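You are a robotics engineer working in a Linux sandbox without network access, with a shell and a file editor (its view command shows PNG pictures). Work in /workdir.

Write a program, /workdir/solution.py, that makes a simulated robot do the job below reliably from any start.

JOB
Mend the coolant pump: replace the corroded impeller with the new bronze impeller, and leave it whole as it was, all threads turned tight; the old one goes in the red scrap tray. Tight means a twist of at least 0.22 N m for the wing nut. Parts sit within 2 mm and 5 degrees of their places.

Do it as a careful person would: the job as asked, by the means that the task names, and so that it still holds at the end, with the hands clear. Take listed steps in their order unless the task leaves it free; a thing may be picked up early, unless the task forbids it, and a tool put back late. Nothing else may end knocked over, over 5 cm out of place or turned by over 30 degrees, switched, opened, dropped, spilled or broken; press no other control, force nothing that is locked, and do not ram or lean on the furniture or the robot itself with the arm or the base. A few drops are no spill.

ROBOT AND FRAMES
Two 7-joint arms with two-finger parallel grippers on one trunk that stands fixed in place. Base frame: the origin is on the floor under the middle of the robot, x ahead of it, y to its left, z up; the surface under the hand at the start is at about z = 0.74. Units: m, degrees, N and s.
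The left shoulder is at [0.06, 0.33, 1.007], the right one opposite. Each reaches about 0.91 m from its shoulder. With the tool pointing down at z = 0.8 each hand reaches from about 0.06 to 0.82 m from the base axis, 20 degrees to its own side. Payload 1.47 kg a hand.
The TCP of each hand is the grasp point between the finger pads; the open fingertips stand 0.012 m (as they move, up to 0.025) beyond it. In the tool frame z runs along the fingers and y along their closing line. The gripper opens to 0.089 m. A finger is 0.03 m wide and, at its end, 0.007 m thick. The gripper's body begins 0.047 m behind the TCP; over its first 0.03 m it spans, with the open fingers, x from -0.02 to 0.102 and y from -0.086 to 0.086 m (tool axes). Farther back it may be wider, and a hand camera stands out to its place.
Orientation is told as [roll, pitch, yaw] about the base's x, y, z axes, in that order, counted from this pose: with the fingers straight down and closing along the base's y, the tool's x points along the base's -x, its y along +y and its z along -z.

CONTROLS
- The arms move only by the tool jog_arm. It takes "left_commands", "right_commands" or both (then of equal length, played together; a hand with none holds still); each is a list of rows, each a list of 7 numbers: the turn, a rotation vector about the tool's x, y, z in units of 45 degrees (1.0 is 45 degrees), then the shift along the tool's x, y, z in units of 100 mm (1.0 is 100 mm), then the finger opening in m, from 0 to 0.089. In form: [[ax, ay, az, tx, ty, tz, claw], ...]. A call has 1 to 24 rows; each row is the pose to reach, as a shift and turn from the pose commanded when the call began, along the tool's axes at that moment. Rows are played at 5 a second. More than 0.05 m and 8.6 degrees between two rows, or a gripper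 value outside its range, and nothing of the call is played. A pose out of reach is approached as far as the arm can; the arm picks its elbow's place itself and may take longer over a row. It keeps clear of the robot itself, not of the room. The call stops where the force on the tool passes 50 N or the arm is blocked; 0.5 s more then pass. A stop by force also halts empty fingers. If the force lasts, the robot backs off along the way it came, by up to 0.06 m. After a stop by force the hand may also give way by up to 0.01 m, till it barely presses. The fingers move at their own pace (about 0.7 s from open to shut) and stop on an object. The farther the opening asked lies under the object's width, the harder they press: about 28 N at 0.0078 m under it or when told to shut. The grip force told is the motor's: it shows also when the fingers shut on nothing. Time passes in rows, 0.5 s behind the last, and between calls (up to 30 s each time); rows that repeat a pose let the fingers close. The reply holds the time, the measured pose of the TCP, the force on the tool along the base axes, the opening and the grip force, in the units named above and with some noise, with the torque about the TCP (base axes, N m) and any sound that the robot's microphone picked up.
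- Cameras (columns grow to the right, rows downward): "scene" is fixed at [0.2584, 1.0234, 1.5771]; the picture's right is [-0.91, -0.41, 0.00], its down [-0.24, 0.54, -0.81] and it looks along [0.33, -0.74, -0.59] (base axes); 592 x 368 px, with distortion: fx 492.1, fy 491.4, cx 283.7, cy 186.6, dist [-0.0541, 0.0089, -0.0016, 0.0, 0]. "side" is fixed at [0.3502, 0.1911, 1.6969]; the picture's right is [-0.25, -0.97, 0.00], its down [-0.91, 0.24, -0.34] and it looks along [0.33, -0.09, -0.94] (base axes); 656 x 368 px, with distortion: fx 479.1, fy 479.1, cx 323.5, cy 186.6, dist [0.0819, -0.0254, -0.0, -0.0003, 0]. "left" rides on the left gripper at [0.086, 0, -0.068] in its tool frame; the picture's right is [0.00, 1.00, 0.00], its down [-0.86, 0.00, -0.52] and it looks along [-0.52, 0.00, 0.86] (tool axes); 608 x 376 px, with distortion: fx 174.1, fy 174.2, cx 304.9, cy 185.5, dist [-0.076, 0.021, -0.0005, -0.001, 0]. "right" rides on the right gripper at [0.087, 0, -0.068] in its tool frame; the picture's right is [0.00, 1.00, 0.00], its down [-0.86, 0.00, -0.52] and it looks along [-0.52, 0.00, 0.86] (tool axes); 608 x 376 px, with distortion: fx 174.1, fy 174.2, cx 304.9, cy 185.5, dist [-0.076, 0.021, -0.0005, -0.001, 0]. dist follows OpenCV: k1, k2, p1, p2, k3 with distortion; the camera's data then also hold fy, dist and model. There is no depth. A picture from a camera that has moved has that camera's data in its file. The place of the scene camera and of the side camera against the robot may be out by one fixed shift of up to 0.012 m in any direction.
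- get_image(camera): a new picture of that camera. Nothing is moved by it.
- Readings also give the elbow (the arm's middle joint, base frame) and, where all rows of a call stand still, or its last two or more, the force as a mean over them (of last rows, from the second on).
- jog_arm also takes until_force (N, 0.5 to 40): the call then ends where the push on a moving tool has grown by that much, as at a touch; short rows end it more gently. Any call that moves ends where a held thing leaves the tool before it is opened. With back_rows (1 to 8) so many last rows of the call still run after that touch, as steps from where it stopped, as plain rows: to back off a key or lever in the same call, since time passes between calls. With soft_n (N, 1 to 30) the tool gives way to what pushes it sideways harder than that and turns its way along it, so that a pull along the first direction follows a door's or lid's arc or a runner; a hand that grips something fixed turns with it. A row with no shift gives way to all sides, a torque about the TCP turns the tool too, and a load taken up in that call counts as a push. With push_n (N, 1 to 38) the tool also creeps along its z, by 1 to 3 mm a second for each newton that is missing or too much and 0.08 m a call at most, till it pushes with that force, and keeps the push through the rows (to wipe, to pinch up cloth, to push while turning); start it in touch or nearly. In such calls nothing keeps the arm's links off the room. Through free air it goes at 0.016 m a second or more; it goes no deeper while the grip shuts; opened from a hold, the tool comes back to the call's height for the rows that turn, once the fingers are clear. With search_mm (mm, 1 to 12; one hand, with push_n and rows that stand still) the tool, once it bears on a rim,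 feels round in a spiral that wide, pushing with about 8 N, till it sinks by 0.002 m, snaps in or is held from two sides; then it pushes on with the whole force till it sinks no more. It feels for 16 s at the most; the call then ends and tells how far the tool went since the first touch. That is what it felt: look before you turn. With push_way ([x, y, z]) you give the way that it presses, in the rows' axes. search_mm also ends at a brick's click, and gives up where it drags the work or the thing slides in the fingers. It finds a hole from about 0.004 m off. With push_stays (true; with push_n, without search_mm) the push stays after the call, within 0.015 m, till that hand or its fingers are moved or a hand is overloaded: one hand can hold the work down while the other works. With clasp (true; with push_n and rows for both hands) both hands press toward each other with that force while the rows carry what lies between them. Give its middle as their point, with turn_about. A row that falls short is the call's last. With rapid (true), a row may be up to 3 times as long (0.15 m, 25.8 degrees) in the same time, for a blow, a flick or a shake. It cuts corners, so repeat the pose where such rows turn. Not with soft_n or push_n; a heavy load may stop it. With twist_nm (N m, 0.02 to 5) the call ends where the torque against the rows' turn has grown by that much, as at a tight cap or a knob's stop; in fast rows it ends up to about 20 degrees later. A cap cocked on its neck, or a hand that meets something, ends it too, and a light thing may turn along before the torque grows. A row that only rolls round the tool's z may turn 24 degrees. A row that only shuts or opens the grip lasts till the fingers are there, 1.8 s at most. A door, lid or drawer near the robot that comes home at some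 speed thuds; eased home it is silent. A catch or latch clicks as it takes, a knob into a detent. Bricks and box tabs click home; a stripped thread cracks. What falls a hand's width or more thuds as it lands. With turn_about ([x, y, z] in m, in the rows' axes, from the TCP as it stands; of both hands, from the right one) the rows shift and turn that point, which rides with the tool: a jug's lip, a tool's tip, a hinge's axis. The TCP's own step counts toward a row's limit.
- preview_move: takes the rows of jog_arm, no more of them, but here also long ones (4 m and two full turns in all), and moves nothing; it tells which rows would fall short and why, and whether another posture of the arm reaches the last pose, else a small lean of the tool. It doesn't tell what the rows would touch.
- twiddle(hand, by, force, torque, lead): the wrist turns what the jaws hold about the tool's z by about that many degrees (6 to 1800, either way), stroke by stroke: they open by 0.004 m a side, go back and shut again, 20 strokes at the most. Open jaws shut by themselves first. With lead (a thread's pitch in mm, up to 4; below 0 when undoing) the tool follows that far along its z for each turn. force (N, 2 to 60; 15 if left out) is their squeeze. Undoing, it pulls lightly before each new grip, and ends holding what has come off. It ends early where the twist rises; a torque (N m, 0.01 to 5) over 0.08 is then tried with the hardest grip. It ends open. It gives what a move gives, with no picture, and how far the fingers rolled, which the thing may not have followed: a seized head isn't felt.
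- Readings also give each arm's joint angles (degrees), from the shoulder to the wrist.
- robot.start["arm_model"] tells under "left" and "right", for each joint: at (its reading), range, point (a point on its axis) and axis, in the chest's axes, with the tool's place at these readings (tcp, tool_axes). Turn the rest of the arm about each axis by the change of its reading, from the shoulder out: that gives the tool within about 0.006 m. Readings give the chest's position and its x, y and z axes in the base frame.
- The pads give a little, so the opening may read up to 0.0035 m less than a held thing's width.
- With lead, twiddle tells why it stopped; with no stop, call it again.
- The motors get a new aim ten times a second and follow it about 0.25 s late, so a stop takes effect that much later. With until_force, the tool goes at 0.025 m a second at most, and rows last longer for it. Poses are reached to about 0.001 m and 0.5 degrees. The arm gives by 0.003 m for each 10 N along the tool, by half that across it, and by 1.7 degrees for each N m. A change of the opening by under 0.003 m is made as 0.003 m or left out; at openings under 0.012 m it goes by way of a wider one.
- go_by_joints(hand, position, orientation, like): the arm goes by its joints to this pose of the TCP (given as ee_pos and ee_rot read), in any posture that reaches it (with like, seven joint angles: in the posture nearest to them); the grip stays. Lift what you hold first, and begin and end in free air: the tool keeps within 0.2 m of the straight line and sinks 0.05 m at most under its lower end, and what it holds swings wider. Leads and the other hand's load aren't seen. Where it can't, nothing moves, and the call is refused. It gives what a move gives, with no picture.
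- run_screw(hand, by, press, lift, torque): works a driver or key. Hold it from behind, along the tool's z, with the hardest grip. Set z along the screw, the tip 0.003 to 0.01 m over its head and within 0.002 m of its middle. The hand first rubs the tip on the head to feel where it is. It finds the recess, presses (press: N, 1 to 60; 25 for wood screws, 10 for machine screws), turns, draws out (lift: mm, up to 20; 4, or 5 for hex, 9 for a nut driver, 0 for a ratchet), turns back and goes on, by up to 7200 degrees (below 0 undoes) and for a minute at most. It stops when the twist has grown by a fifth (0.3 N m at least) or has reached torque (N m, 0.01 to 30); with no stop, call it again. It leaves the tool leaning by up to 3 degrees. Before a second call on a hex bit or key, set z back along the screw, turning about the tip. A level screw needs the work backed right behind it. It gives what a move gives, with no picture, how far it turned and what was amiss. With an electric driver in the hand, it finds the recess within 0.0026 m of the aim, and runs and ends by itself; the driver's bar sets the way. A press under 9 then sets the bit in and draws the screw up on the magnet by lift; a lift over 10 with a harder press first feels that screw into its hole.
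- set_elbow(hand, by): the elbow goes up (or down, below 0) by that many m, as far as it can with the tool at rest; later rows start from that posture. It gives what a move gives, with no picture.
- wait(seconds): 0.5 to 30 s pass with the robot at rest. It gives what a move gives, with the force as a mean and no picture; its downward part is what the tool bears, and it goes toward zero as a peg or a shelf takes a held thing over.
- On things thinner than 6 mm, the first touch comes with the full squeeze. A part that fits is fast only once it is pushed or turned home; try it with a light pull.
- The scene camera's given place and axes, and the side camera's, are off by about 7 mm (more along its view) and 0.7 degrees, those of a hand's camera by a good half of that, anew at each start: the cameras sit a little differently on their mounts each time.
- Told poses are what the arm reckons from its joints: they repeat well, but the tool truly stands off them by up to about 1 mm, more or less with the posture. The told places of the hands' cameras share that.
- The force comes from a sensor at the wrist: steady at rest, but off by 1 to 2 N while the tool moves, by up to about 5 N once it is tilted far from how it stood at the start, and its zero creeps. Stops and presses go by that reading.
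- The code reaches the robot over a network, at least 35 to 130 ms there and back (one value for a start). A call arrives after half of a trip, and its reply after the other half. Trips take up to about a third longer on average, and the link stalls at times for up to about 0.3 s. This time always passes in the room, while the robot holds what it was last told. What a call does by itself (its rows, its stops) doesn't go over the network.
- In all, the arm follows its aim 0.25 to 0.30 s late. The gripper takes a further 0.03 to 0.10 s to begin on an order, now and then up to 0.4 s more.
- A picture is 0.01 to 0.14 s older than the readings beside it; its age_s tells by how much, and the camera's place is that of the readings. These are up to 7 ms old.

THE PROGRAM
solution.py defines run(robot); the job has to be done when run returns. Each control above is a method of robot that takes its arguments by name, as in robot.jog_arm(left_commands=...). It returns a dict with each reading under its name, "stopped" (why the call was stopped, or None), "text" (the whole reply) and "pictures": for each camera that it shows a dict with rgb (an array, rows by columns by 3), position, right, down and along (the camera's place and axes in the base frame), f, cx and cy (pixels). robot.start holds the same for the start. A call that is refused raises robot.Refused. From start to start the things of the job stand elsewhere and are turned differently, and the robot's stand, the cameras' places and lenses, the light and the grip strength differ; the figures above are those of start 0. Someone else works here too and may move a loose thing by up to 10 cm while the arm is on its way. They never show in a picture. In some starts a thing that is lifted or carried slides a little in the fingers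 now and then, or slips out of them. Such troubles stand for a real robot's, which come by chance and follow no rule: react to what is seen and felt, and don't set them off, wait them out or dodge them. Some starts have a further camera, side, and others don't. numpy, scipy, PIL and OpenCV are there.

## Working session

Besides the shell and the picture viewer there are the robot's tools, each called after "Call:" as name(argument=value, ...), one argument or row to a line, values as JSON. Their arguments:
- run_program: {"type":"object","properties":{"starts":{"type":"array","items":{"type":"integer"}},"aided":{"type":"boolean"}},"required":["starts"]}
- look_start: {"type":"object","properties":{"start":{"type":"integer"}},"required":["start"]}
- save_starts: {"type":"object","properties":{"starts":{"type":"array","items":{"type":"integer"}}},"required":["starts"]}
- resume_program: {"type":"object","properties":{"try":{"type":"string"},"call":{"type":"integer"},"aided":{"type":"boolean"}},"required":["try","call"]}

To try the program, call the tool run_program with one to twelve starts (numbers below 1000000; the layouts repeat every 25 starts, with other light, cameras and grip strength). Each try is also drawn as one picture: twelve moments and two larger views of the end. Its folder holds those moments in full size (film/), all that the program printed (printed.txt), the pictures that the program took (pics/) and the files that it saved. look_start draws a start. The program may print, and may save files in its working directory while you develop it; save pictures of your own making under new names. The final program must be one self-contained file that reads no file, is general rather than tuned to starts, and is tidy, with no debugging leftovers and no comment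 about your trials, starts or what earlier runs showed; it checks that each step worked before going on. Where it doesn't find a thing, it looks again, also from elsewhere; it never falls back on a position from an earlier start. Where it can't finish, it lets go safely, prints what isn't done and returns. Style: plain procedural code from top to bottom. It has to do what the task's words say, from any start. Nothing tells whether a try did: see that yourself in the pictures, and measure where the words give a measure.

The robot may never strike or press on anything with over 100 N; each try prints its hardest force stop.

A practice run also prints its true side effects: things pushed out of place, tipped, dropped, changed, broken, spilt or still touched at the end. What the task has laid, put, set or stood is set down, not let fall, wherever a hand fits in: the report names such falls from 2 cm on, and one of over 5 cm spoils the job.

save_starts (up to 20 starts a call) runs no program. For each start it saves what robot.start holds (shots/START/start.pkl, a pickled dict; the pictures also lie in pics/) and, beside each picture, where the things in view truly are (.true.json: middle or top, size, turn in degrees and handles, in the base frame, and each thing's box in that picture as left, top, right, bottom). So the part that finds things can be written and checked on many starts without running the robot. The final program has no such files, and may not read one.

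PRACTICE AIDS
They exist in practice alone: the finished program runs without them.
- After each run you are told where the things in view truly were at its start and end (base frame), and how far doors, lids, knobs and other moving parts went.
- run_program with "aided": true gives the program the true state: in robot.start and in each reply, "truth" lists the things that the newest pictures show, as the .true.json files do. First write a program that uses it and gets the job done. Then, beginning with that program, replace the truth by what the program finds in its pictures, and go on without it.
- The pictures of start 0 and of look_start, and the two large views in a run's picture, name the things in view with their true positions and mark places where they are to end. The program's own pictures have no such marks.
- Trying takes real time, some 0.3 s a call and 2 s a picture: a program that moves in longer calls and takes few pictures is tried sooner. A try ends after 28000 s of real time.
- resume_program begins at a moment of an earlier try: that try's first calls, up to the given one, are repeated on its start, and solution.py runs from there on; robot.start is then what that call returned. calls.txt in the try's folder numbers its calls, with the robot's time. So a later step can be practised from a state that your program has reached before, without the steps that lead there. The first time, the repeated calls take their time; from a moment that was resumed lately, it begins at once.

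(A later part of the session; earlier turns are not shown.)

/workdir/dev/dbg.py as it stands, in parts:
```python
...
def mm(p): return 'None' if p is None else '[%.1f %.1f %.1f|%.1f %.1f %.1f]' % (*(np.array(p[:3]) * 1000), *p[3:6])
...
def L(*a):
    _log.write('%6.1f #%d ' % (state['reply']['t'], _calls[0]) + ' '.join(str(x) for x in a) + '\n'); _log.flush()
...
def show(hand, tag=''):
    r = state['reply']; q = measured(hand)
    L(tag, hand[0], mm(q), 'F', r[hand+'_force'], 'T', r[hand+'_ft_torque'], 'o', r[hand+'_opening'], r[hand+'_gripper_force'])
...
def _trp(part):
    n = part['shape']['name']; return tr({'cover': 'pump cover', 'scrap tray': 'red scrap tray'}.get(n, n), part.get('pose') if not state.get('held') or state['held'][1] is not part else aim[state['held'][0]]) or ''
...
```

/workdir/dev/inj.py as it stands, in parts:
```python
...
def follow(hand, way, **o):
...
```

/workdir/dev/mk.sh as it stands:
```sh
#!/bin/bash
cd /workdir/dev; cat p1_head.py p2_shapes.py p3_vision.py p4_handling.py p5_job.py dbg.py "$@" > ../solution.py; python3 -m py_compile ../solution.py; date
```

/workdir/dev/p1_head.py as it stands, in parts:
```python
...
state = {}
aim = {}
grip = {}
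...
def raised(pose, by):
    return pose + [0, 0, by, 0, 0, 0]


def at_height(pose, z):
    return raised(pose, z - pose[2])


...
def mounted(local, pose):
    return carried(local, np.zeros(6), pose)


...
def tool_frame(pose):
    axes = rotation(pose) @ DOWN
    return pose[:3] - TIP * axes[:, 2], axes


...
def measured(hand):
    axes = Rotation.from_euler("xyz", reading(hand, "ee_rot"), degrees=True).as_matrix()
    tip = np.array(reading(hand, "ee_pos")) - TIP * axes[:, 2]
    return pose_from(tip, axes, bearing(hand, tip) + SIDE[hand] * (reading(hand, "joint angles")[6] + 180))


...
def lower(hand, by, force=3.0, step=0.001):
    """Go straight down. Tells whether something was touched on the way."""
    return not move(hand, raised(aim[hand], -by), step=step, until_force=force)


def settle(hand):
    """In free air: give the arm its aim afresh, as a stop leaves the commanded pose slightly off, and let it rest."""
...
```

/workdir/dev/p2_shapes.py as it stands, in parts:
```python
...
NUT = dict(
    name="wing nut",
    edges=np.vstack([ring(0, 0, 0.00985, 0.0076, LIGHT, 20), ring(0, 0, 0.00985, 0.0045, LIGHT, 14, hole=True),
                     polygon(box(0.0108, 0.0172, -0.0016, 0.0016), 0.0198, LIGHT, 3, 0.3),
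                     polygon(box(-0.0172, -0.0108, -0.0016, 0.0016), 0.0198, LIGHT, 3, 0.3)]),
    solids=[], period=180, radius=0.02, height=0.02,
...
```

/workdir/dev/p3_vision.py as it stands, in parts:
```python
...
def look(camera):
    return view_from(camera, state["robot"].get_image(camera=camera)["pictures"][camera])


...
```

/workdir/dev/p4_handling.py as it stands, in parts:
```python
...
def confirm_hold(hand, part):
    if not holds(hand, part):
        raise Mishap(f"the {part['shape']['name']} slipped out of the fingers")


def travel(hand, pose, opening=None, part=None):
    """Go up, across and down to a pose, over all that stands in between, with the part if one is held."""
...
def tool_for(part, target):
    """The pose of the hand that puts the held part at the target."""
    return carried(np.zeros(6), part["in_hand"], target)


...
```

Call:
run_program(
  starts=[26,41,45,36,39,43,37,58,59,69,73,74],
  aided=true,
)

```text
start 26: the program ran to its end; ended at 899 s after 444 calls; force stops 0; side effects: none; picture: runs/023_start26/film.png
truly, at the start (base frame, m): bronze impeller middle [0.637, 0.302, 0.754], turned -11.0 degrees; pump cover middle [0.671, 0.13, 0.824], turned -90.0 degrees; wing nut middle [0.726, 0.13, 0.822], turned -90.0 degrees; wing nut middle [0.627, 0.187, 0.822], turned -90.0 degrees; wing nut middle [0.627, 0.073, 0.822], turned -90.0 degrees; corroded impeller middle [0.66, 0.13, 0.797], turned -90.0 degrees; scrap top [0.589, -0.033, 0.744], turned -83.0 degrees; red scrap tray middle [0.589, -0.033, 0.755], turned -83.0 degrees
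truly, at the end (base frame, m): bronze impeller middle [0.66, 0.13, 0.797], turned -30.0 degrees; pump cover middle [0.672, 0.13, 0.824], turned -90.0 degrees; wing nut middle [0.726, 0.13, 0.822], turned 167.0 degrees; wing nut middle [0.627, 0.187, 0.822], turned 176.0 degrees; wing nut middle [0.627, 0.073, 0.822], turned 153.0 degrees; corroded impeller middle [0.593, -0.033, 0.758], turned -105.0 degrees; scrap top [0.589, -0.033, 0.744], turned -83.0 degrees
The pump is mended.

start 41: the program ran to its end; ended at 960 s after 502 calls; force stops 0; side effects: none; picture: runs/023_start41/film.png
truly, at the start (base frame, m): bronze impeller middle [0.766, 0.278, 0.754], turned 38.0 degrees; pump cover middle [0.622, -0.02, 0.824], turned -90.0 degrees; wing nut middle [0.676, -0.02, 0.822], turned -90.0 degrees; wing nut middle [0.577, 0.037, 0.822], turned -90.0 degrees; wing nut middle [0.577, -0.077, 0.822], turned -90.0 degrees; corroded impeller middle [0.61, -0.02, 0.797], turned -90.0 degrees; scrap top [0.6, -0.287, 0.744], turned -121.0 degrees; red scrap tray middle [0.6, -0.287, 0.755], turned -121.0 degrees
truly, at the end (base frame, m): bronze impeller middle [0.61, -0.02, 0.797], turned 30.0 degrees; pump cover middle [0.622, -0.02, 0.824], turned -90.0 degrees; wing nut middle [0.676, -0.02, 0.822], turned 131.0 degrees; wing nut middle [0.577, 0.037, 0.822], turned 131.0 degrees; wing nut middle [0.577, -0.077, 0.822], turned 112.0 degrees; corroded impeller middle [0.602, -0.289, 0.758], turned -122.0 degrees; scrap top [0.6, -0.287, 0.744], turned -121.0 degrees; red scrap tray middle [0.6, -0.287, 0.755], turned -121.0 degrees
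The pump is mended.

start 45: the program ran to its end; ended at 920 s after 452 calls; force stops 0; side effects: none; picture: runs/023_start45/film.png
truly, at the start (base frame, m): bronze impeller middle [0.431, 0.208, 0.754], turned -109.0 degrees; pump cover middle [0.621, 0.08, 0.824], turned -90.0 degrees; wing nut middle [0.676, 0.08, 0.822], turned -90.0 degrees; wing nut middle [0.577, 0.137, 0.822], turned -90.0 degrees; wing nut middle [0.577, 0.023, 0.822], turned -90.0 degrees; corroded impeller middle [0.61, 0.08, 0.797], turned -90.0 degrees; scrap top [0.672, -0.222, 0.744], turned -92.0 degrees
truly, at the end (base frame, m): bronze impeller middle [0.61, 0.08, 0.797], turned -90.0 degrees; pump cover middle [0.621, 0.08, 0.824], turned -90.0 degrees; wing nut middle [0.676, 0.08, 0.822], turned 155.0 degrees; wing nut middle [0.577, 0.137, 0.822], turned 176.0 degrees; wing nut middle [0.577, 0.023, 0.822], turned 154.0 degrees; corroded impeller middle [0.673, -0.223, 0.758], turned -124.0 degrees; scrap top [0.672, -0.222, 0.744], turned -92.0 degrees
The pump is mended.

start 36: the program ran to its end; ended at 945 s after 451 calls; force stops 0; side effects: none; picture: runs/023_start36/film.png
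truly, at the start (base frame, m): bronze impeller middle [0.71, 0.233, 0.754], turned 53.0 degrees; pump cover middle [0.621, 0.08, 0.824], turned -90.0 degrees; wing nut middle [0.676, 0.08, 0.822], turned -90.0 degrees; wing nut middle [0.577, 0.137, 0.822], turned -90.0 degrees; wing nut middle [0.577, 0.023, 0.822], turned -90.0 degrees; corroded impeller middle [0.61, 0.08, 0.797], turned -90.0 degrees; scrap top [0.534, -0.203, 0.744], turned -105.0 degrees; red scrap tray middle [0.534, -0.203, 0.755], turned -105.0 degrees
truly, at the end (base frame, m): bronze impeller middle [0.61, 0.08, 0.797], turned 29.0 degrees; pump cover middle [0.621, 0.08, 0.824], turned -90.0 degrees; wing nut middle [0.676, 0.08, 0.822], turned 152.0 degrees; wing nut middle [0.577, 0.137, 0.822], turned 174.0 degrees; wing nut middle [0.577, 0.023, 0.822], turned 155.0 degrees; corroded impeller middle [0.539, -0.205, 0.758], turned -106.0 degrees; scrap top [0.534, -0.203, 0.744], turned -105.0 degrees; red scrap tray middle [0.534, -0.203, 0.755], turned -105.0 degrees
The pump is mended.

start 39: the program ran to its end; ended at 931 s after 449 calls; force stops 0; side effects: none; picture: runs/023_start39/film.png
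truly, at the start (base frame, m): bronze impeller middle [0.763, 0.211, 0.754], turned 147.0 degrees; pump cover middle [0.671, 0.03, 0.824], turned -90.0 degrees; wing nut middle [0.726, 0.03, 0.822], turned -90.0 degrees; wing nut middle [0.627, 0.087, 0.822], turned -90.0 degrees; wing nut middle [0.627, -0.027, 0.822], turned -90.0 degrees; corroded impeller middle [0.66, 0.03, 0.797], turned -90.0 degrees; scrap top [0.61, -0.188, 0.744], turned -83.0 degrees; red scrap tray middle [0.61, -0.188, 0.755], turned -83.0 degrees
truly, at the end (base frame, m): bronze impeller middle [0.66, 0.03, 0.797], turned 150.0 degrees; pump cover middle [0.671, 0.03, 0.824], turned -90.0 degrees; wing nut middle [0.726, 0.03, 0.822], turned -71.0 degrees; wing nut middle [0.627, 0.087, 0.822], turned 175.0 degrees; wing nut middle [0.627, -0.027, 0.822], turned 155.0 degrees; corroded impeller middle [0.611, -0.187, 0.758], turned -113.0 degrees; scrap top [0.61, -0.188, 0.744], turned -83.0 degrees
The pump is mended.

start 43: the program ran to its end; ended at 911 s after 450 calls; force stops 0; side effects: none; picture: runs/023_start43/film.png
truly, at the start (base frame, m): bronze impeller middle [0.516, 0.033, 0.754], turned 150.0 degrees; pump cover middle [0.672, -0.07, 0.824], turned -90.0 degrees; wing nut middle [0.726, -0.07, 0.822], turned -90.0 degrees; wing nut middle [0.627, -0.013, 0.822], turned -90.0 degrees; wing nut middle [0.627, -0.127, 0.822], turned -90.0 degrees; corroded impeller middle [0.66, -0.07, 0.797], turned -90.0 degrees; scrap top [0.683, -0.389, 0.744], turned -76.0 degrees
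truly, at the end (base frame, m): bronze impeller middle [0.66, -0.07, 0.797], turned 151.0 degrees; pump cover middle [0.672, -0.07, 0.824], turned -90.0 degrees; wing nut middle [0.726, -0.07, 0.822], turned 5.0 degrees; wing nut middle [0.627, -0.013, 0.822], turned 131.0 degrees; wing nut middle [0.627, -0.127, 0.822], turned 108.0 degrees; corroded impeller middle [0.683, -0.389, 0.758], turned -127.0 degrees; scrap top [0.683, -0.389, 0.744], turned -76.0 degrees
The pump is mended.

start 37: the program ran to its end; ended at 926 s after 463 calls; force stops 0; side effects: none; picture: runs/023_start37/film.png
truly, at the start (base frame, m): bronze impeller middle [0.816, 0.27, 0.754], turned -81.0 degrees; pump cover middle [0.671, 0.08, 0.824], turned -90.0 degrees; wing nut middle [0.726, 0.08, 0.822], turned -90.0 degrees; wing nut middle [0.627, 0.137, 0.822], turned -90.0 degrees; wing nut middle [0.627, 0.023, 0.822], turned -90.0 degrees; corroded impeller middle [0.66, 0.08, 0.797], turned -90.0 degrees; scrap top [0.556, -0.115, 0.744], turned -61.0 degrees; red scrap tray middle [0.556, -0.115, 0.755], turned -61.0 degrees
truly, at the end (base frame, m): bronze impeller middle [0.66, 0.08, 0.797], turned 150.0 degrees; pump cover middle [0.672, 0.08, 0.824], turned -90.0 degrees; wing nut middle [0.726, 0.08, 0.822], turned 150.0 degrees; wing nut middle [0.627, 0.137, 0.822], turned 174.0 degrees; wing nut middle [0.627, 0.023, 0.822], turned 154.0 degrees; corroded impeller middle [0.558, -0.113, 0.758], turned -101.0 degrees; scrap top [0.556, -0.115, 0.744], turned -61.0 degrees
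The pump is mended.

start 58: the program ran to its end; ended at 977 s after 505 calls; force stops 0; side effects: none; picture: runs/023_start58/film.png
truly, at the start (base frame, m): bronze impeller middle [0.423, 0.23, 0.754], turned 29.0 degrees; pump cover middle [0.621, 0.08, 0.824], turned -90.0 degrees; wing nut middle [0.676, 0.08, 0.822], turned -90.0 degrees; wing nut middle [0.577, 0.137, 0.822], turned -90.0 degrees; wing nut middle [0.577, 0.023, 0.822], turned -90.0 degrees; corroded impeller middle [0.61, 0.08, 0.797], turned -90.0 degrees; scrap top [0.64, -0.2, 0.744], turned -81.0 degrees; red scrap tray middle [0.64, -0.2, 0.755], turned -81.0 degrees
truly, at the end (base frame, m): bronze impeller middle [0.61, 0.08, 0.797], turned 29.0 degrees; pump cover middle [0.622, 0.08, 0.824], turned -90.0 degrees; wing nut middle [0.676, 0.08, 0.822], turned 149.0 degrees; wing nut middle [0.577, 0.137, 0.822], turned 174.0 degrees; wing nut middle [0.577, 0.023, 0.822], turned 153.0 degrees; corroded impeller middle [0.641, -0.2, 0.758], turned -122.0 degrees; scrap top [0.64, -0.2, 0.744], turned -81.0 degrees
The pump is mended.

start 59: the program ran to its end; ended at 1021 s after 546 calls; force stops 0; side effects: none; picture: runs/023_start59/film.png
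truly, at the start (base frame, m): bronze impeller middle [0.59, 0.204, 0.754], turned -75.0 degrees; pump cover middle [0.621, 0.03, 0.824], turned -90.0 degrees; wing nut middle [0.676, 0.03, 0.822], turned -90.0 degrees; wing nut middle [0.577, 0.087, 0.822], turned -90.0 degrees; wing nut middle [0.577, -0.027, 0.822], turned -90.0 degrees; corroded impeller middle [0.61, 0.03, 0.797], turned -90.0 degrees; scrap top [0.651, -0.287, 0.744], turned -79.0 degrees
truly, at the end (base frame, m): bronze impeller middle [0.61, 0.03, 0.797], turned -91.0 degrees; pump cover middle [0.622, 0.03, 0.824], turned -90.0 degrees; wing nut middle [0.676, 0.03, 0.822], turned 150.0 degrees; wing nut middle [0.577, 0.087, 0.822], turned 173.0 degrees; wing nut middle [0.577, -0.027, 0.822], turned 157.0 degrees; corroded impeller middle [0.651, -0.287, 0.758], turned -129.0 degrees; scrap top [0.651, -0.287, 0.744], turned -79.0 degrees
the bronze impeller does not go home; trying again
The pump is mended.

start 69: the program ran to its end; ended at 938 s after 454 calls; force stops 0; side effects: none; picture: runs/023_start69/film.png
truly, at the start (base frame, m): bronze impeller middle [0.62, 0.199, 0.754], turned -10.0 degrees; pump cover middle [0.621, 0.03, 0.824], turned -90.0 degrees; wing nut middle [0.676, 0.03, 0.822], turned -90.0 degrees; wing nut middle [0.577, 0.087, 0.822], turned -90.0 degrees; wing nut middle [0.577, -0.027, 0.822], turned -90.0 degrees; corroded impeller middle [0.61, 0.03, 0.797], turned -90.0 degrees; scrap top [0.647, -0.266, 0.744], turned -100.0 degrees; red scrap tray middle [0.647, -0.266, 0.755], turned -100.0 degrees
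truly, at the end (base frame, m): bronze impeller middle [0.61, 0.03, 0.797], turned -31.0 degrees; pump cover middle [0.622, 0.03, 0.824], turned -90.0 degrees; wing nut middle [0.676, 0.03, 0.822], turned 151.0 degrees; wing nut middle [0.577, 0.087, 0.822], turned -179.0 degrees; wing nut middle [0.577, -0.027, 0.822], turned 156.0 degrees; corroded impeller middle [0.647, -0.265, 0.758], turned -117.0 degrees; scrap top [0.647, -0.266, 0.744], turned -100.0 degrees
The pump is mended.

start 73: the program ran to its end; ended at 911 s after 450 calls; force stops 0; side effects: none; picture: runs/023_start73/film.png
truly, at the start (base frame, m): bronze impeller middle [0.508, 0.199, 0.754], turned -121.0 degrees; pump cover middle [0.621, 0.08, 0.824], turned -90.0 degrees; wing nut middle [0.676, 0.08, 0.822], turned -90.0 degrees; wing nut middle [0.577, 0.137, 0.822], turned -90.0 degrees; wing nut middle [0.577, 0.023, 0.822], turned -90.0 degrees; corroded impeller middle [0.61, 0.08, 0.797], turned -90.0 degrees; scrap top [0.696, -0.2, 0.744], turned -71.0 degrees; red scrap tray middle [0.696, -0.2, 0.755], turned -71.0 degrees
truly, at the end (base frame, m): bronze impeller middle [0.61, 0.08, 0.797], turned -30.0 degrees; pump cover middle [0.622, 0.08, 0.824], turned -90.0 degrees; wing nut middle [0.676, 0.08, 0.822], turned 155.0 degrees; wing nut middle [0.577, 0.137, 0.822], turned 173.0 degrees; wing nut middle [0.577, 0.023, 0.822], turned 154.0 degrees; corroded impeller middle [0.696, -0.199, 0.758], turned -120.0 degrees; scrap top [0.696, -0.2, 0.744], turned -71.0 degrees
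The pump is mended.

start 74: the program ran to its end; ended at 930 s after 445 calls; force stops 0; side effects: none; picture: runs/023_start74/film.png
truly, at the start (base frame, m): bronze impeller middle [0.672, 0.3, 0.754], turned 103.0 degrees; pump cover middle [0.621, 0.08, 0.824], turned -90.0 degrees; wing nut middle [0.676, 0.08, 0.822], turned -90.0 degrees; wing nut middle [0.577, 0.137, 0.822], turned -90.0 degrees; wing nut middle [0.577, 0.023, 0.822], turned -90.0 degrees; corroded impeller middle [0.61, 0.08, 0.797], turned -90.0 degrees; scrap top [0.531, -0.19, 0.744], turned -53.0 degrees; red scrap tray middle [0.531, -0.19, 0.755], turned -53.0 degrees
truly, at the end (base frame, m): bronze impeller middle [0.61, 0.08, 0.797], turned 90.0 degrees; pump cover middle [0.621, 0.08, 0.824], turned -90.0 degrees; wing nut middle [0.676, 0.08, 0.822], turned 153.0 degrees; wing nut middle [0.577, 0.137, 0.822], turned 173.0 degrees; wing nut middle [0.577, 0.023, 0.822], turned 155.0 degrees; corroded impeller middle [0.531, -0.19, 0.758], turned -113.0 degrees; scrap top [0.531, -0.19, 0.744], turned -53.0 degrees; red scrap tray middle [0.531, -0.19, 0.755], turned -53.0 degrees
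The pump is mended.
```

```bash
cd /workdir/runs; mkdir -p ../dev/bak3; cp ../dev/p*.py ../dev/bak3/; for s in 41 58 59; do echo == $s; grep "lower\|grip \[\|RECOVER\|STEP\|heard" 023_start$s/log.txt | awk '/fit_into_pump/{f=1} /make_snug/{f=0} f' | cut -c1-165; done
```

```text
== 41
 425.9 #186 STEP fit_into_pump
 450.3 #203   grip [-0.4 0.0 -16.0|-17.1 -0.1 0.1] -> [-1.0 0.0 -14.7|-15.9 0.3 -0.2] [([0.61, -0.02, 0.833], 30.0, 0)]
 456.5 #205   lower True sank 31.1 l [610.6 -19.6 799.5|16.4 -0.3 0.0] F [-0.6, -0.6, -2.6] T [0.0, -0.02, -0.01] o 0.0233 27.6
 459.9 #210 STEP fit_into_pump
 481.6 #226   grip [0.2 -0.0 -15.5|0.6 0.1 -0.3] -> [0.9 0.8 -14.1|0.4 -0.1 -2.0] [([0.622, -0.019, 0.853], -90.0, 0)]
 487.1 #228   lower True sank 25.3 r [610.4 -21.2 818.3|-0.8 0.0 1.8] F [-0.4, -0.1, -1.7] T [-0.04, -0.01, -0.01] o 0.0439 28.2
 490.9 #233 STEP refit_nut
 506.5 #247   grip [-0.1 0.0 -1.7|2520.2 0.3 0.2] -> [-0.1 0.0 -1.7|2520.2 0.3 0.2] [([0.677, -0.02, 0.844], 170.0, 0)]
 509.8 #249   lower True sank 11.0 r [676.2 -20.9 820.2|-10.4 -0.4 -0.3] F [0.1, 0.1, 0.3] T [-0.02, 0.07, -0.01] o 0.0161 27.5
 590.0 #271 STEP refit_nut
 606.1 #286   grip [-0.3 0.0 -1.5|2700.0 -0.1 0.3] -> [-0.3 0.0 -1.5|2700.0 -0.1 0.3] [([0.578, 0.038, 0.843], 170.0, 0)]
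 609.1 #288   lower True sank 5.6 r [578.5 37.1 825.4|-10.6 -0.1 -0.4] F [-0.3, 0.0, 0.5] T [-0.06, -0.01, -0.01] o 0.0161 28.1
 614.6 #293   lower True sank 5.1 r [579.6 37.2 825.9|-10.5 0.0 -0.5] F [0.0, 0.2, 0.8] T [-0.02, -0.01, -0.02] o 0.0161 27.9
 620.0 #298   lower True sank 4.9 r [579.4 38.2 826.1|-10.5 0.0 -0.5] F [0.0, 0.4, 0.4] T [-0.03, -0.02, 0.0] o 0.0161 27.8
 625.2 #303   lower True sank 5.6 r [578.2 37.9 825.4|-10.5 -0.1 -0.4] F [-0.6, -0.3, 0.6] T [-0.04, -0.02, -0.01] o 0.0161 27.8
 631.3 #308   lower True sank 10.4 r [577.3 36.4 820.6|-10.6 -0.1 -0.4] F [-0.1, -0.4, 0.2] T [-0.03, 0.0, 0.0] o 0.0161 27.9
 705.4 #329 STEP refit_nut
 722.2 #344   grip [-0.2 0.0 -2.0|2340.0 -0.0 0.0] -> [-0.2 0.0 -2.0|2340.0 -0.0 0.0] [([0.578, -0.077, 0.843], 150.0, 0)]
 725.2 #346   lower True sank 6.6 r [577.5 -77.9 824.9|-30.2 -0.0 -0.2] F [-0.5, 0.4, 0.3] T [-0.09, -0.01, -0.01] o 0.0161 27.9
 730.7 #351   lower True sank 5.7 r [578.4 -77.6 825.8|-30.2 -0.0 -0.2] F [-0.5, 0.4, 0.5] T [-0.06, -0.01, -0.01] o 0.0161 28.0
 736.1 #356   lower True sank 5.5 r [578.4 -77.0 826.0|-30.2 -0.1 -0.2] F [-0.4, 0.0, 0.5] T [-0.06, 0.03, 0.0] o 0.0161 28.2
 741.6 #361   lower True sank 6.2 r [577.2 -76.7 825.3|-30.2 -0.0 -0.2] F [-0.3, -0.2, 0.3] T [-0.06, -0.04, 0.0] o 0.0161 28.6
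 747.2 #366   lower True sank 6.7 r [576.6 -77.1 824.8|-30.2 -0.0 -0.2] F [-0.4, -0.4, -0.1] T [-0.06, -0.03, 0.0] o 0.0161 28.0
 753.0 #371   lower True sank 10.8 r [576.8 -77.9 820.7|-30.2 -0.0 -0.2] F [-0.1, 0.2, 0.1] T [0.0, 0.0, -0.01] o 0.0161 28.0
== 58
 435.7 #186 STEP fit_into_pump
 457.1 #203   grip [-0.0 -0.0 -15.9|-15.7 0.0 0.0] -> [-1.1 -0.2 -14.9|-14.5 0.5 -0.0] [([0.61, 0.079, 0.833], 30.0, 0)]
 461.2 #205   lower True sank 16.5 l [610.6 80.1 815.0|14.6 -0.3 0.1] F [-0.8, -0.4, -3.1] T [0.07, -0.07, 0.01] o 0.0232 27.9
 466.9 #210   lower True sank 4.4 l [612.7 79.9 827.1|14.6 -0.4 -0.0] F [-0.7, -0.7, -2.6] T [0.1, -0.1, 0.01] o 0.0232 27.7
 472.5 #215   lower True sank 8.1 l [611.3 80.4 823.4|14.6 -0.4 0.1] F [-0.5, -0.6, -2.6] T [0.08, -0.07, 0.01] o 0.0232 27.9
 481.6 #220   lower True sank 31.5 l [610.6 80.3 800.0|14.6 -0.4 0.1] F [0.0, -0.9, -2.6] T [0.08, -0.04, 0.02] o 0.0232 27.6
 485.1 #225 STEP fit_into_pump
 503.2 #240   grip [-0.0 0.0 -15.4|-12.9 0.1 -0.0] -> [0.3 -0.7 -15.5|-13.3 -0.3 0.2] [([0.622, 0.08, 0.853], -90.0, 0)]
 508.9 #242   lower True sank 26.0 l [610.2 79.5 820.0|13.2 0.4 -0.2] F [-0.5, -0.8, -1.5] T [0.06, -0.05, 0.0] o 0.0429 27.6
 512.6 #247 STEP refit_nut
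 528.5 #261   grip [-0.1 -0.0 -1.8|2519.8 -0.1 0.4] -> [-0.1 -0.0 -1.8|2519.8 -0.1 0.4] [([0.676, 0.079, 0.843], -170.0, 0)]
 531.5 #263   lower True sank 5.9 l [676.5 79.1 826.4|10.1 0.2 -0.4] F [-0.3, -0.4, 0.3] T [0.11, -0.03, 0.01] o 0.016 28.1
 537.1 #268   lower True sank 5.6 l [677.7 79.1 826.7|10.1 0.2 -0.4] F [-0.9, -0.5, -0.1] T [0.06, -0.03, 0.02] o 0.016 28.0
 542.8 #273   lower True sank 5.9 l [677.3 79.9 826.4|10.1 0.2 -0.4] F [-0.7, -0.8, 0.0] T [0.11, -0.03, 0.01] o 0.016 27.9
 548.7 #278   lower True sank 10.3 l [676.1 79.9 822.0|10.1 0.1 -0.4] F [-0.2, -0.9, 0.3] T [0.08, -0.08, 0.01] o 0.016 27.9
 624.2 #299 STEP refit_nut
 640.6 #314   grip [-0.2 0.0 -2.0|2699.8 0.0 -0.2] -> [-0.2 0.0 -2.0|2699.8 0.0 -0.2] [([0.577, 0.136, 0.843], -151.0, 1)]
 643.8 #316   lower True sank 7.0 l [577.9 136.7 825.6|29.9 -0.1 0.2] F [-0.9, -0.6, -0.2] T [0.13, -0.13, 0.0] o 0.016 28.0
 649.3 #321   lower True sank 6.3 l [578.7 136.5 826.3|29.9 -0.1 0.2] F [-0.8, -0.4, 0.4] T [0.09, -0.08, 0.0] o 0.016 28.4
 655.5 #326   lower True sank 10.8 l [577.7 137.4 821.8|30.0 -0.2 0.1] F [-1.2, -0.7, 0.2] T [0.09, -0.1, 0.0] o 0.016 27.7
 732.5 #347 STEP refit_nut
 748.6 #362   grip [0.6 -0.0 -1.9|2340.0 -0.2 -0.2] -> [0.6 -0.0 -1.9|2340.0 -0.2 -0.2] [([0.577, 0.022, 0.843], -171.0, 0)]
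 751.7 #364   lower True sank 7.9 l [576.8 22.1 824.6|9.8 0.3 0.1] F [-1.5, -0.7, 0.2] T [0.1, -0.2, 0.0] o 0.016 28.0
 757.4 #369   lower True sank 6.2 l [577.6 22.1 826.3|9.8 0.4 0.2] F [-1.3, -0.8, 0.0] T [0.16, -0.13, 0.0] o 0.016 27.8
 763.3 #374   lower True sank 10.7 l [577.0 22.7 821.8|9.8 0.3 0.1] F [-0.6, -1.5, 0.1] T [0.14, -0.08, -0.01] o 0.016 27.7
== 59
 435.3 #186 STEP fit_into_pump
 455.9 #203   grip [-0.2 -0.0 -15.7|-11.3 0.0 0.1] -> [-0.6 0.0 -14.3|-10.2 0.2 -0.2] [([0.611, 0.03, 0.833], -90.0, 0)]
 460.6 #205   lower True sank 21.0 l [610.8 30.2 809.2|10.8 -0.1 0.1] F [-0.3, -0.1, -2.2] T [0.01, 0.0, 0.0] o 0.0231 25.0
 466.7 #210   lower True sank 8.3 l [612.3 30.2 821.9|10.8 -0.1 0.1] F [0.2, -0.2, -2.1] T [0.01, 0.04, 0.01] o 0.0231 24.8
 472.9 #215   lower True sank 12.9 l [611.8 30.2 817.3|10.8 -0.1 0.1] F [0.2, -0.2, -1.8] T [-0.05, 0.05, 0.02] o 0.0231 25.2
 479.7 #220   lower True sank 14.0 l [611.5 30.2 816.2|10.9 -0.2 -0.0] F [1.4, -1.0, -1.6] T [-0.1, -0.06, 0.05] o 0.0231 24.9
 486.5 #225   lower True sank 15.9 l [611.5 30.4 814.3|10.8 -0.1 -0.1] F [2.1, 0.5, -2.0] T [0.04, -0.08, 0.05] o 0.0231 24.5
 493.5 #230   lower True sank 17.3 l [611.0 30.0 812.9|10.8 0.1 0.1] F [-0.5, 2.7, -3.8] T [0.02, 0.01, 0.02] o 0.0231 24.7
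 499.4 #235   lower True sank 7.3 l [611.5 29.8 822.9|10.8 -0.0 0.2] F [-1.4, 2.1, -1.4] T [0.02, 0.1, 0.01] o 0.0231 25.2
 502.7 #240   grip [-0.6 0.0 -14.3|-10.2 0.2 -0.2] -> [-1.8 -0.2 -14.8|-11.4 0.9 1.7] [([0.612, 0.03, 0.829], -93.0, 2)]
 505.9 #242   lower True sank 8.0 l [611.4 30.5 822.8|11.8 -0.6 -1.6] F [-2.3, 0.3, -0.5] T [-0.04, 0.14, 0.01] o 0.0231 24.5
 508.4 #245 RECOVER NoneType: None [('bronze impeller', [0.611, 0.03, 0.829], 1), ('pump cover', [0.451, -0.183, 0.76], 0), ('wing nut', [0.448, 0.072, 0.75], 0), ('
 514.8 #251   grip [-1.8 -0.2 -14.8|-11.4 0.9 1.7] -> [-0.7 -0.3 -15.5|-12.4 0.4 2.2] [([0.405, -0.004, 0.788], -107.0, 1)]
 519.2 #252   lower True sank 32.8 l [405.6 -3.2 757.0|-3.7 -1.1 -1.6] F [-0.5, 0.2, -2.2] T [-0.05, -0.05, 0.0] o 0.0231 24.6
 538.2 #271   grip [0.1 0.0 -16.0|-3.0 0.6 -0.1] -> [-0.6 0.0 -15.0|-1.5 1.2 -0.4] [([0.61, 0.03, 0.833], -90.0, 0)]
 544.5 #273   lower True sank 31.0 l [610.7 30.0 799.9|2.3 -1.2 0.4] F [0.3, 0.4, -1.8] T [-0.08, 0.08, 0.01] o 0.0239 24.7
 547.8 #278 STEP fit_into_pump
 566.3 #293   grip [-0.6 -0.0 -15.9|-6.3 -0.2 -0.2] -> [-0.6 -0.8 -16.2|-6.3 -0.0 -0.2] [([0.622, 0.03, 0.853], -90.0, 0)]
 572.0 #295   lower True sank 26.2 l [611.3 30.3 819.9|6.9 -0.0 0.2] F [-0.2, 0.2, -1.3] T [0.04, 0.01, 0.02] o 0.0437 24.5
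 575.6 #300 STEP refit_nut
 591.1 #314   grip [0.1 0.0 -2.1|2519.9 -0.0 0.4] -> [0.1 0.0 -2.1|2519.9 -0.0 0.4] [([0.676, 0.03, 0.843], -170.0, 1)]
 594.8 #316   lower True sank 10.8 l [676.2 30.3 821.2|10.8 0.2 -0.6] F [0.4, -0.1, 0.9] T [-0.03, 0.07, 0.02] o 0.0161 24.8
 672.6 #337 STEP refit_nut
 688.4 #352   grip [-0.0 0.0 -1.7|2700.0 0.1 0.0] -> [-0.0 0.0 -1.7|2700.0 0.1 0.0] [([0.576, 0.086, 0.843], -150.0, 0)]
 691.5 #354   lower True sank 6.4 l [577.7 86.7 825.2|30.6 -0.1 -0.2] F [-0.5, 1.1, 0.6] T [0.03, 0.14, 0.0] o 0.0161 25.0
 696.8 #359   lower True sank 5.5 l [578.5 86.4 826.1|30.6 -0.2 -0.1] F [-0.4, 0.5, 0.7] T [-0.02, 0.04, 0.0] o 0.0161 24.8
 702.9 #364   lower True sank 10.5 l [577.3 87.4 821.1|30.6 -0.2 -0.1] F [0.1, 0.3, 0.6] T [-0.04, 0.07, 0.0] o 0.0161 24.8
 777.6 #385 STEP refit_nut
 797.1 #400   grip [0.1 -0.0 -2.0|2339.9 -0.1 0.1] -> [0.1 -0.0 -2.0|2339.9 -0.1 0.1] [([0.577, -0.028, 0.843], -170.0, 0)]
 800.1 #402   lower True sank 6.3 l [577.9 -28.0 825.6|10.8 -0.1 -0.1] F [-0.6, 0.3, 0.4] T [0.0, -0.07, 0.01] o 0.0161 25.2
 805.5 #407   lower True sank 6.0 l [578.8 -27.9 825.9|10.8 -0.1 -0.1] F [-0.4, 0.5, 0.8] T [-0.01, 0.03, 0.0] o 0.0161 24.9
 811.0 #412   lower True sank 6.6 l [578.8 -26.9 825.3|10.8 -0.1 -0.1] F [-0.5, 0.0, 0.7] T [-0.01, -0.01, 0.01] o 0.0161 24.5
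 816.7 #417   lower True sank 10.6 l [577.7 -26.9 821.3|10.8 -0.1 -0.1] F [-0.3, -0.4, 0.3] T [0.03, -0.05, 0.02] o 0.0161 25.1
```

```bash
cd /workdir/runs; for d in 023_start*; do echo -n "$d: "; awk '/STEP tighten/{f=1} f' $d/log.txt | grep -c "fingers 0.000"; done; awk '/STEP make_snug/{f=1} f' 023_start39/log.txt | cut -c1-175 | head -50; grep -h "heard" 023_start*/log.txt | cut -c1-150 | head -20; grep -h "located.*False" 023_start*/log.txt | grep -v "wing nut" | cut -c1-170 | head -30
```

```text
023_start26: 6
023_start36: 6
023_start37: 6
023_start39: 6
023_start41: 6
023_start43: 6
023_start45: 6
023_start58: 6
023_start59: 6
023_start69: 6
023_start73: 6
023_start74: 6
 800.0 #346 STEP make_snug
 806.8 #352    !! jog_arm ['stopped in row 8 (left hand): the torque grew by the amount asked; the commanded pose is now the measured one']
 811.8 #354   fingers 0.046 l [726.7 29.2 818.6|111.4 -2.3 -4.5] F [0.3, -0.7, 0.3] T [0.11, 0.05, 0.0] o 0.0465 0.0
 811.8 #354   spin -720 (0.1,) -> True turned -81 wing -66 [([0.726, 0.03, 0.822], -65.0, 0)]
 811.8 #354       l [726.7 29.2 818.6|111.4 -2.3 -4.5] F [0.3, -0.7, 0.3] T [0.11, 0.05, 0.0] o 0.0465 0.0
 811.8 #354 STEP make_snug
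 819.9 #361    !! jog_arm ['stopped in row 9 (left hand): the torque grew by the amount asked; the commanded pose is now the measured one']
 824.9 #363   fingers 0.046 l [627.4 87.4 816.9|188.4 0.1 -0.2] F [0.5, -0.6, 0.0] T [0.09, 0.07, 0.0] o 0.0465 0.0
 824.9 #363   spin -720 (0.1,) -> True turned -74 wing 11 [([0.627, 0.087, 0.822], -172.0, 0)]
 824.9 #363       l [627.4 87.4 816.9|188.4 0.1 -0.2] F [0.5, -0.6, 0.0] T [0.09, 0.07, 0.0] o 0.0465 0.0
 824.9 #363 STEP make_snug
 833.1 #370    !! jog_arm ['stopped in row 9 (left hand): the torque grew by the amount asked; the commanded pose is now the measured one']
 838.3 #372   fingers 0.046 l [629.0 -27.6 817.7|169.4 -0.1 -0.3] F [0.2, -0.6, 0.2] T [0.08, 0.03, -0.01] o 0.0456 0.1
 838.3 #372   spin -720 (0.1,) -> True turned -73 wing -8 [([0.627, -0.027, 0.822], 174.0, 0)]
 838.3 #372       l [629.0 -27.6 817.7|169.4 -0.1 -0.3] F [0.2, -0.6, 0.2] T [0.08, 0.03, -0.01] o 0.0456 0.1
 838.3 #372 STEP tighten
 848.0 #379   fingers 0.000 l [726.4 29.6 819.3|114.4 -2.3 -4.4] F [-2.0, -1.6, 0.7] T [0.12, 0.11, -0.02] o 0.016 27.8
 850.8 #381   fingers 0.046 l [726.5 28.4 823.0|103.2 -2.4 -4.4] F [0.5, -0.6, 0.1] T [0.08, 0.07, -0.01] o 0.0456 0.0
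 850.8 #381 STEP tighten
 858.4 #387   fingers 0.000 l [627.3 87.4 817.5|191.3 0.1 0.2] F [0.6, -0.9, 0.2] T [0.09, 0.05, -0.01] o 0.016 27.8
 867.0 #395   fingers 0.046 l [627.2 87.4 817.4|155.4 0.0 0.1] F [0.4, -0.4, 0.0] T [0.04, 0.06, 0.0] o 0.0465 0.1
 867.0 #395 STEP tighten
 874.2 #401   fingers 0.000 l [628.4 -27.2 817.3|172.1 0.0 0.1] F [0.4, 0.2, 0.0] T [0.15, 0.06, -0.01] o 0.016 27.6
 880.8 #407   fingers 0.046 l [628.1 -27.5 817.3|144.1 -0.1 0.2] F [0.3, -0.5, -0.1] T [0.06, 0.05, -0.02] o 0.0465 0.1
 880.8 #407 STEP tighten
 887.9 #413   fingers 0.000 l [726.7 29.7 818.6|123.3 -2.1 -4.6] F [-1.3, -1.6, 0.3] T [0.09, 0.1, 0.01] o 0.0157 27.9
 896.3 #421   fingers 0.046 l [727.5 29.9 819.4|87.3 -2.0 -4.6] F [0.3, -0.6, 0.2] T [0.07, 0.06, -0.01] o 0.0456 0.2
 896.3 #421 STEP tighten
 903.7 #427   fingers 0.000 l [627.6 87.2 816.7|176.3 -0.1 0.1] F [-0.1, 0.3, 0.4] T [0.03, 0.07, 0.03] o 0.016 28.1
 909.0 #432   fingers 0.046 l [627.3 87.2 816.7|152.3 0.1 0.2] F [0.3, -0.5, -0.1] T [0.06, 0.06, 0.0] o 0.0465 0.1
 909.0 #432 STEP tighten
 916.0 #438   fingers 0.000 l [627.8 -27.0 816.8|165.2 -0.1 -0.2] F [0.5, -1.0, 0.0] T [0.05, 0.04, 0.01] o 0.016 27.9
 923.6 #445   fingers 0.046 l [627.6 -27.2 816.8|133.1 -0.2 0.1] F [0.6, -0.5, 0.2] T [0.06, 0.1, -0.01] o 0.0465 0.0
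 923.6 #445 RECOVER NoneType: None [('bronze impeller', [0.66, 0.03, 0.797], 0), ('pump cover', [0.671, 0.03, 0.824], 0), ('wing nut', [0.726, 0.03, 0.822], 0), ('wing nut', [
 924.6 #446   fingers 0.058 l [627.6 -27.2 816.8|133.1 -0.2 0.1] F [0.4, -0.4, 0.1] T [0.05, 0.07, -0.01] o 0.0585 0.1
```

```bash
cd /workdir/runs; cat > /workdir/dev/a3.py <<'E'
import re,glob,numpy as np
np.set_printoptions(precision=1,suppress=True,linewidth=200)
R={}
for d in sorted(glob.glob('021_start*')+glob.glob('023_start*')):
    step=None;name=None;first=False
    for l in open(d+'/log.txt'):
        if 'STEP' in l: step=l.split()[-1]
        m=re.search(r'plan (cover|\w+ \w+)',l)
        if m: name=m[1]; first=True
        m=re.search(r'grip \[([^\]]*)\] -> \[([^\]]*)\] (.*)',l)
        if m and first and name!='wing nut':
            first=False
            a,b=[np.array(m[i].replace('|',' ').split(),float) for i in (1,2)]
            R.setdefault((name,step),[]).append((d,b-a,m[3]))
for k,v in R.items():
    print(k)
    for d,x,t in v:
        if k[1]=='fit_into_pump' or np.abs(x[:3]).max()>1.8 or np.abs(x[3:]).max()>2.5: print('  ',d[2:],x,t)
    X=np.array([x for _,x,_ in v]); print('   median',np.median(X,0),'mad',1.48*np.median(abs(X-np.median(X,0)),0))
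E
python3 /workdir/dev/a3.py
```

```text
('cover', 'park')
   1_start21 [-0.2  0.4 -4.5  0.   0.   0. ] [([0.445, -0.329, 0.791], -120.0, 0)]
   median [ 0.3  0.  -0.3  0.   0.   0.1] mad [0.4 0.4 0.4 0.1 0.1 0.1]
('corroded impeller', 'scrap_old_impeller')
   1_start21 [-0.9  0.1 -2.5  3.4 -0.3 -0.2] [([0.606, -0.244, 0.797], -112.0, 0)]
   3_start73 [ 1.9 -0.5 -0.5 -0.6  0.3 -0.2] [([0.699, -0.208, 0.8], -121.0, 0)]
   median [ 0.4  0.2  0.4  0.4  0.1 -0.5] mad [0.8 0.4 0.7 0.6 0.5 0.2]
('bronze impeller', 'fit_into_pump')
   1_start21 [-0.8  0.7  0.8  0.6  0.4 -0.2] [([0.61, -0.02, 0.833], -30.0, 0)]
   1_start26 [-0.7  0.3  0.8  0.8  0.8 -0.8] [([0.66, 0.13, 0.833], -30.0, 0)]
   1_start27 [-0.4  0.5  0.9  0.8  0.3 -0.2] [([0.61, -0.019, 0.833], -30.0, 0)]
   1_start33 [-0.9  0.5  0.6  0.9  0.6  0.1] [([0.609, 0.08, 0.833], 30.0, 0)]
   1_start34 [ 0.  -0.3  1.1  0.6  0.1 -0.3] [([0.61, 0.03, 0.833], -90.0, 0)]
   1_start36 [-0.6  0.8  1.1  0.9  0.3 -0.2] [([0.609, 0.081, 0.833], 30.0, 0)]
   1_start38 [-0.7 -0.1  1.4  1.3  0.5 -0.5] [([0.61, 0.03, 0.833], 90.0, 0)]
   1_start39 [-1.1 -0.2  0.8 -0.3  0.1  0.8] [([0.66, 0.03, 0.833], 150.0, 0)]
   1_start40 [-0.3 -0.4  0.9  1.2  0.7 -0.5] [([0.61, 0.129, 0.833], -150.0, 0)]
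   1_start41 [-1.  -0.3  0.9  1.5  0.6 -0.2] [([0.609, -0.02, 0.833], 31.0, 0)]
   1_start43 [-0.8  0.   1.3  1.2  0.8 -0.2] [([0.66, -0.07, 0.834], 150.0, 0)]
   1_start45 [-0.4  0.5  0.9  0.9  0.7 -0.2] [([0.609, 0.081, 0.833], -90.0, 0)]
   3_start26 [-0.4  0.2  1.1  1.1  0.4  0. ] [([0.66, 0.13, 0.834], -29.0, 0)]
   3_start36 [-1.1  0.7  0.9  1.3  0.3 -0.3] [([0.609, 0.08, 0.833], 30.0, 0)]
   3_start37 [-1.2 -0.  -0.3 -0.6  0.2  0.6] [([0.66, 0.079, 0.834], 150.0, 0)]
   3_start39 [-0.9  0.5  1.   0.8  0.4  0.4] [([0.66, 0.03, 0.833], 150.0, 0)]
   3_start41 [-0.6  0.   1.3  1.2  0.4 -0.3] [([0.61, -0.02, 0.833], 30.0, 0)]
   3_start43 [-0.4  0.2  0.5  1.4  0.6 -0.2] [([0.66, -0.07, 0.833], 150.0, 0)]
   3_start45 [-0.7  0.5  0.8  0.2  0.4  0.2] [([0.609, 0.081, 0.833], -90.0, 0)]
   3_start58 [-1.1 -0.2  1.   1.2  0.5 -0. ] [([0.61, 0.079, 0.833], 30.0, 0)]
   3_start59 [-0.4  0.   1.4  1.1  0.2 -0.3] [([0.611, 0.03, 0.833], -90.0, 0)]
   3_start59 [-0.7  0.   1.   1.5  0.6 -0.3] [([0.61, 0.03, 0.833], -90.0, 0)]
   3_start69 [-0.7 -0.1  1.8  1.4  0.4 -0.4] [([0.609, 0.03, 0.833], -30.0, 0)]
   3_start73 [-1.2  0.5  0.6  0.   0.2  0.3] [([0.609, 0.08, 0.833], -30.0, 0)]
   3_start74 [ 0.   0.4  0.4  0.   0.6 -0.2] [([0.61, 0.081, 0.833], 90.0, 0)]
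   median [-0.7  0.2  0.9  0.9  0.4 -0.2] mad [0.4 0.4 0.3 0.4 0.3 0.1]
('cover', 'fit_into_pump')
   1_start21 [-0.2  0.6 -0.4  2.2 -0.3 -0.2] [([0.621, -0.019, 0.853], -88.0, 0)]
   1_start26 [-0.1 -0.1  0.5  0.1  0.2  0. ] [([0.671, 0.13, 0.854], -90.0, 0)]
   1_start27 [-0.1  0.5  0.   0.  -0.2  0.1] [([0.622, -0.02, 0.854], -90.0, 0)]
   1_start33 [ 0.   0.5  0.5 -0.1 -0.2 -0.3] [([0.622, 0.08, 0.853], -90.0, 0)]
   1_start34 [ 0.2 -0.4 -0.1  0.1  0.5  0. ] [([0.621, 0.03, 0.853], -90.0, 0)]
   1_start36 [-0.1  0.5  0.1 -0.1 -0.1  0.3] [([0.621, 0.081, 0.853], -90.0, 0)]
   1_start38 [-0.1 -0.2 -0.7  0.5  0.2  0.3] [([0.621, 0.03, 0.853], -90.0, 0)]
   1_start39 [-0.1 -0.1 -0.4  0.1 -0.1  0.3] [([0.671, 0.03, 0.853], -90.0, 1)]
   1_start40 [ 1.  -0.4  0.2 -0.2  0.  -0.7] [([0.622, 0.129, 0.853], -90.0, 0)]
   1_start41 [ 0.3  0.4 -0.1  0.2  0.1  0.4] [([0.622, -0.02, 0.853], -90.0, 0)]
   1_start43 [ 0.3 -0.4  0.7  0.1  0.  -0.8] [([0.671, -0.069, 0.854], -90.0, 0)]
   1_start45 [ 0.1  0.3 -0.3  0.   0.1  0.1] [([0.621, 0.08, 0.853], -90.0, 0)]
   3_start26 [ 0.  -0.3  0.5  0.  -0.1 -0.1] [([0.671, 0.13, 0.854], -90.0, 0)]
   3_start36 [-0.2  0.6  0.2 -0.1 -0.2  0.2] [([0.621, 0.08, 0.854], -90.0, 0)]
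   3_start37 [-0.3 -0.2 -0.8  0.   0.4  0.2] [([0.672, 0.08, 0.853], -90.0, 0)]
   3_start39 [ 0.2  0.2 -0.5  0.   0.3  0. ] [([0.671, 0.03, 0.853], -90.0, 0)]
   3_start41 [ 0.7  0.8  1.4 -0.2 -0.2 -1.7] [([0.622, -0.019, 0.853], -90.0, 0)]
   3_start43 [ 0.2 -0.1  0.9  0.1  0.1 -1.1] [([0.672, -0.071, 0.853], -90.0, 0)]
   3_start45 [ 0.4  0.3 -0.2 -0.1  0.2  0.1] [([0.621, 0.08, 0.853], -90.0, 0)]
   3_start58 [ 0.3 -0.7 -0.1 -0.4 -0.4  0.2] [([0.622, 0.08, 0.853], -90.0, 0)]
   3_start59 [ 0.  -0.8 -0.3  0.   0.2  0. ] [([0.622, 0.03, 0.853], -90.0, 0)]
   3_start69 [-0.5 -0.6 -0.4  0.   0.   0.2] [([0.621, 0.03, 0.853], -90.0, 0)]
   3_start73 [ 0.2  0.1  0.2  0.1  0.1 -1.1] [([0.621, 0.081, 0.852], -90.0, 0)]
   3_start74 [ 0.   0.3  0.1 -0.2  0.1  0.2] [([0.621, 0.081, 0.853], -90.0, 0)]
   median [ 0.   0.  -0.   0.   0.   0.1] mad [0.3 0.6 0.4 0.1 0.2 0.2]
```

```bash
cd /workdir/dev; cat > e17.py <<'E'
_rng = np.random.default_rng(5)
_ph = push_home
_done = set()
def push_home(hand, part, seat):
    entry = part["shape"]["entry"]
    travel(hand, tool_for(part, raised(seat, entry + 0.008)), part=part)
    for r in (0.0012, 0.002, 0.003):
        a = _rng.uniform(0, 6.28); x, y = r * np.cos(a), r * np.sin(a)
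        hover = raised(seat, entry + 0.005) + [x, y, 0, 0, 0, 0]
        settle(hand)
        move(hand, tool_for(part, hover), step=0.01)
        lower(hand, entry + 0.01, force=5, step=0.0015)
        gap = lambda: mounted(part["in_hand"], measured(hand))[2] - seat[2]
        L('TEST', part['shape']['name'], 'off %.1f %.1f gap %.1f' % (x * 1e3, y * 1e3, gap() * 1e3))
        if gap() > min(0.0035, entry / 3):
            t = state['reply']['t']
            follow(hand, [(aim[hand], 0.0)] * 2, push_n=6 if part['shape'] is NUT else 12, search_mm=4, push_way=[float(v) for v in -tool_frame(aim[hand])[1][2]])
            show(hand, 'TEST   searched %.0f s gap %.1f at %s' % (state['reply']['t'] - t, gap() * 1e3, np.round((mounted(part["in_hand"], measured(hand)) - seat)[:2] * 1e3, 1)))
            L('TEST   ', [l for l in state['reply']['text'].split('\n') if l and not l.startswith(('t:', 'left_', 'right_', 'chest'))], state['reply']['stopped'])
            aim[hand] = measured(hand); state['stopped'].add(hand)
            look(hand); L('TEST    ', _trp(part))
        confirm_hold(hand, part)
        move(hand, at_height(aim[hand], tool_for(part, hover)[2]), step=0.005)
    _ph(hand, part, seat)
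_move = move
def move(hand, pose, *a, **k):
    r = _move(hand, pose, *a, **k)
    if k.get('hold') == 1 and grip[hand] == 0: show(hand, '    twist aim %s' % mm(pose))
    return r
E
./mk.sh e17.py
```

```text
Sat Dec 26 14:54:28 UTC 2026
```

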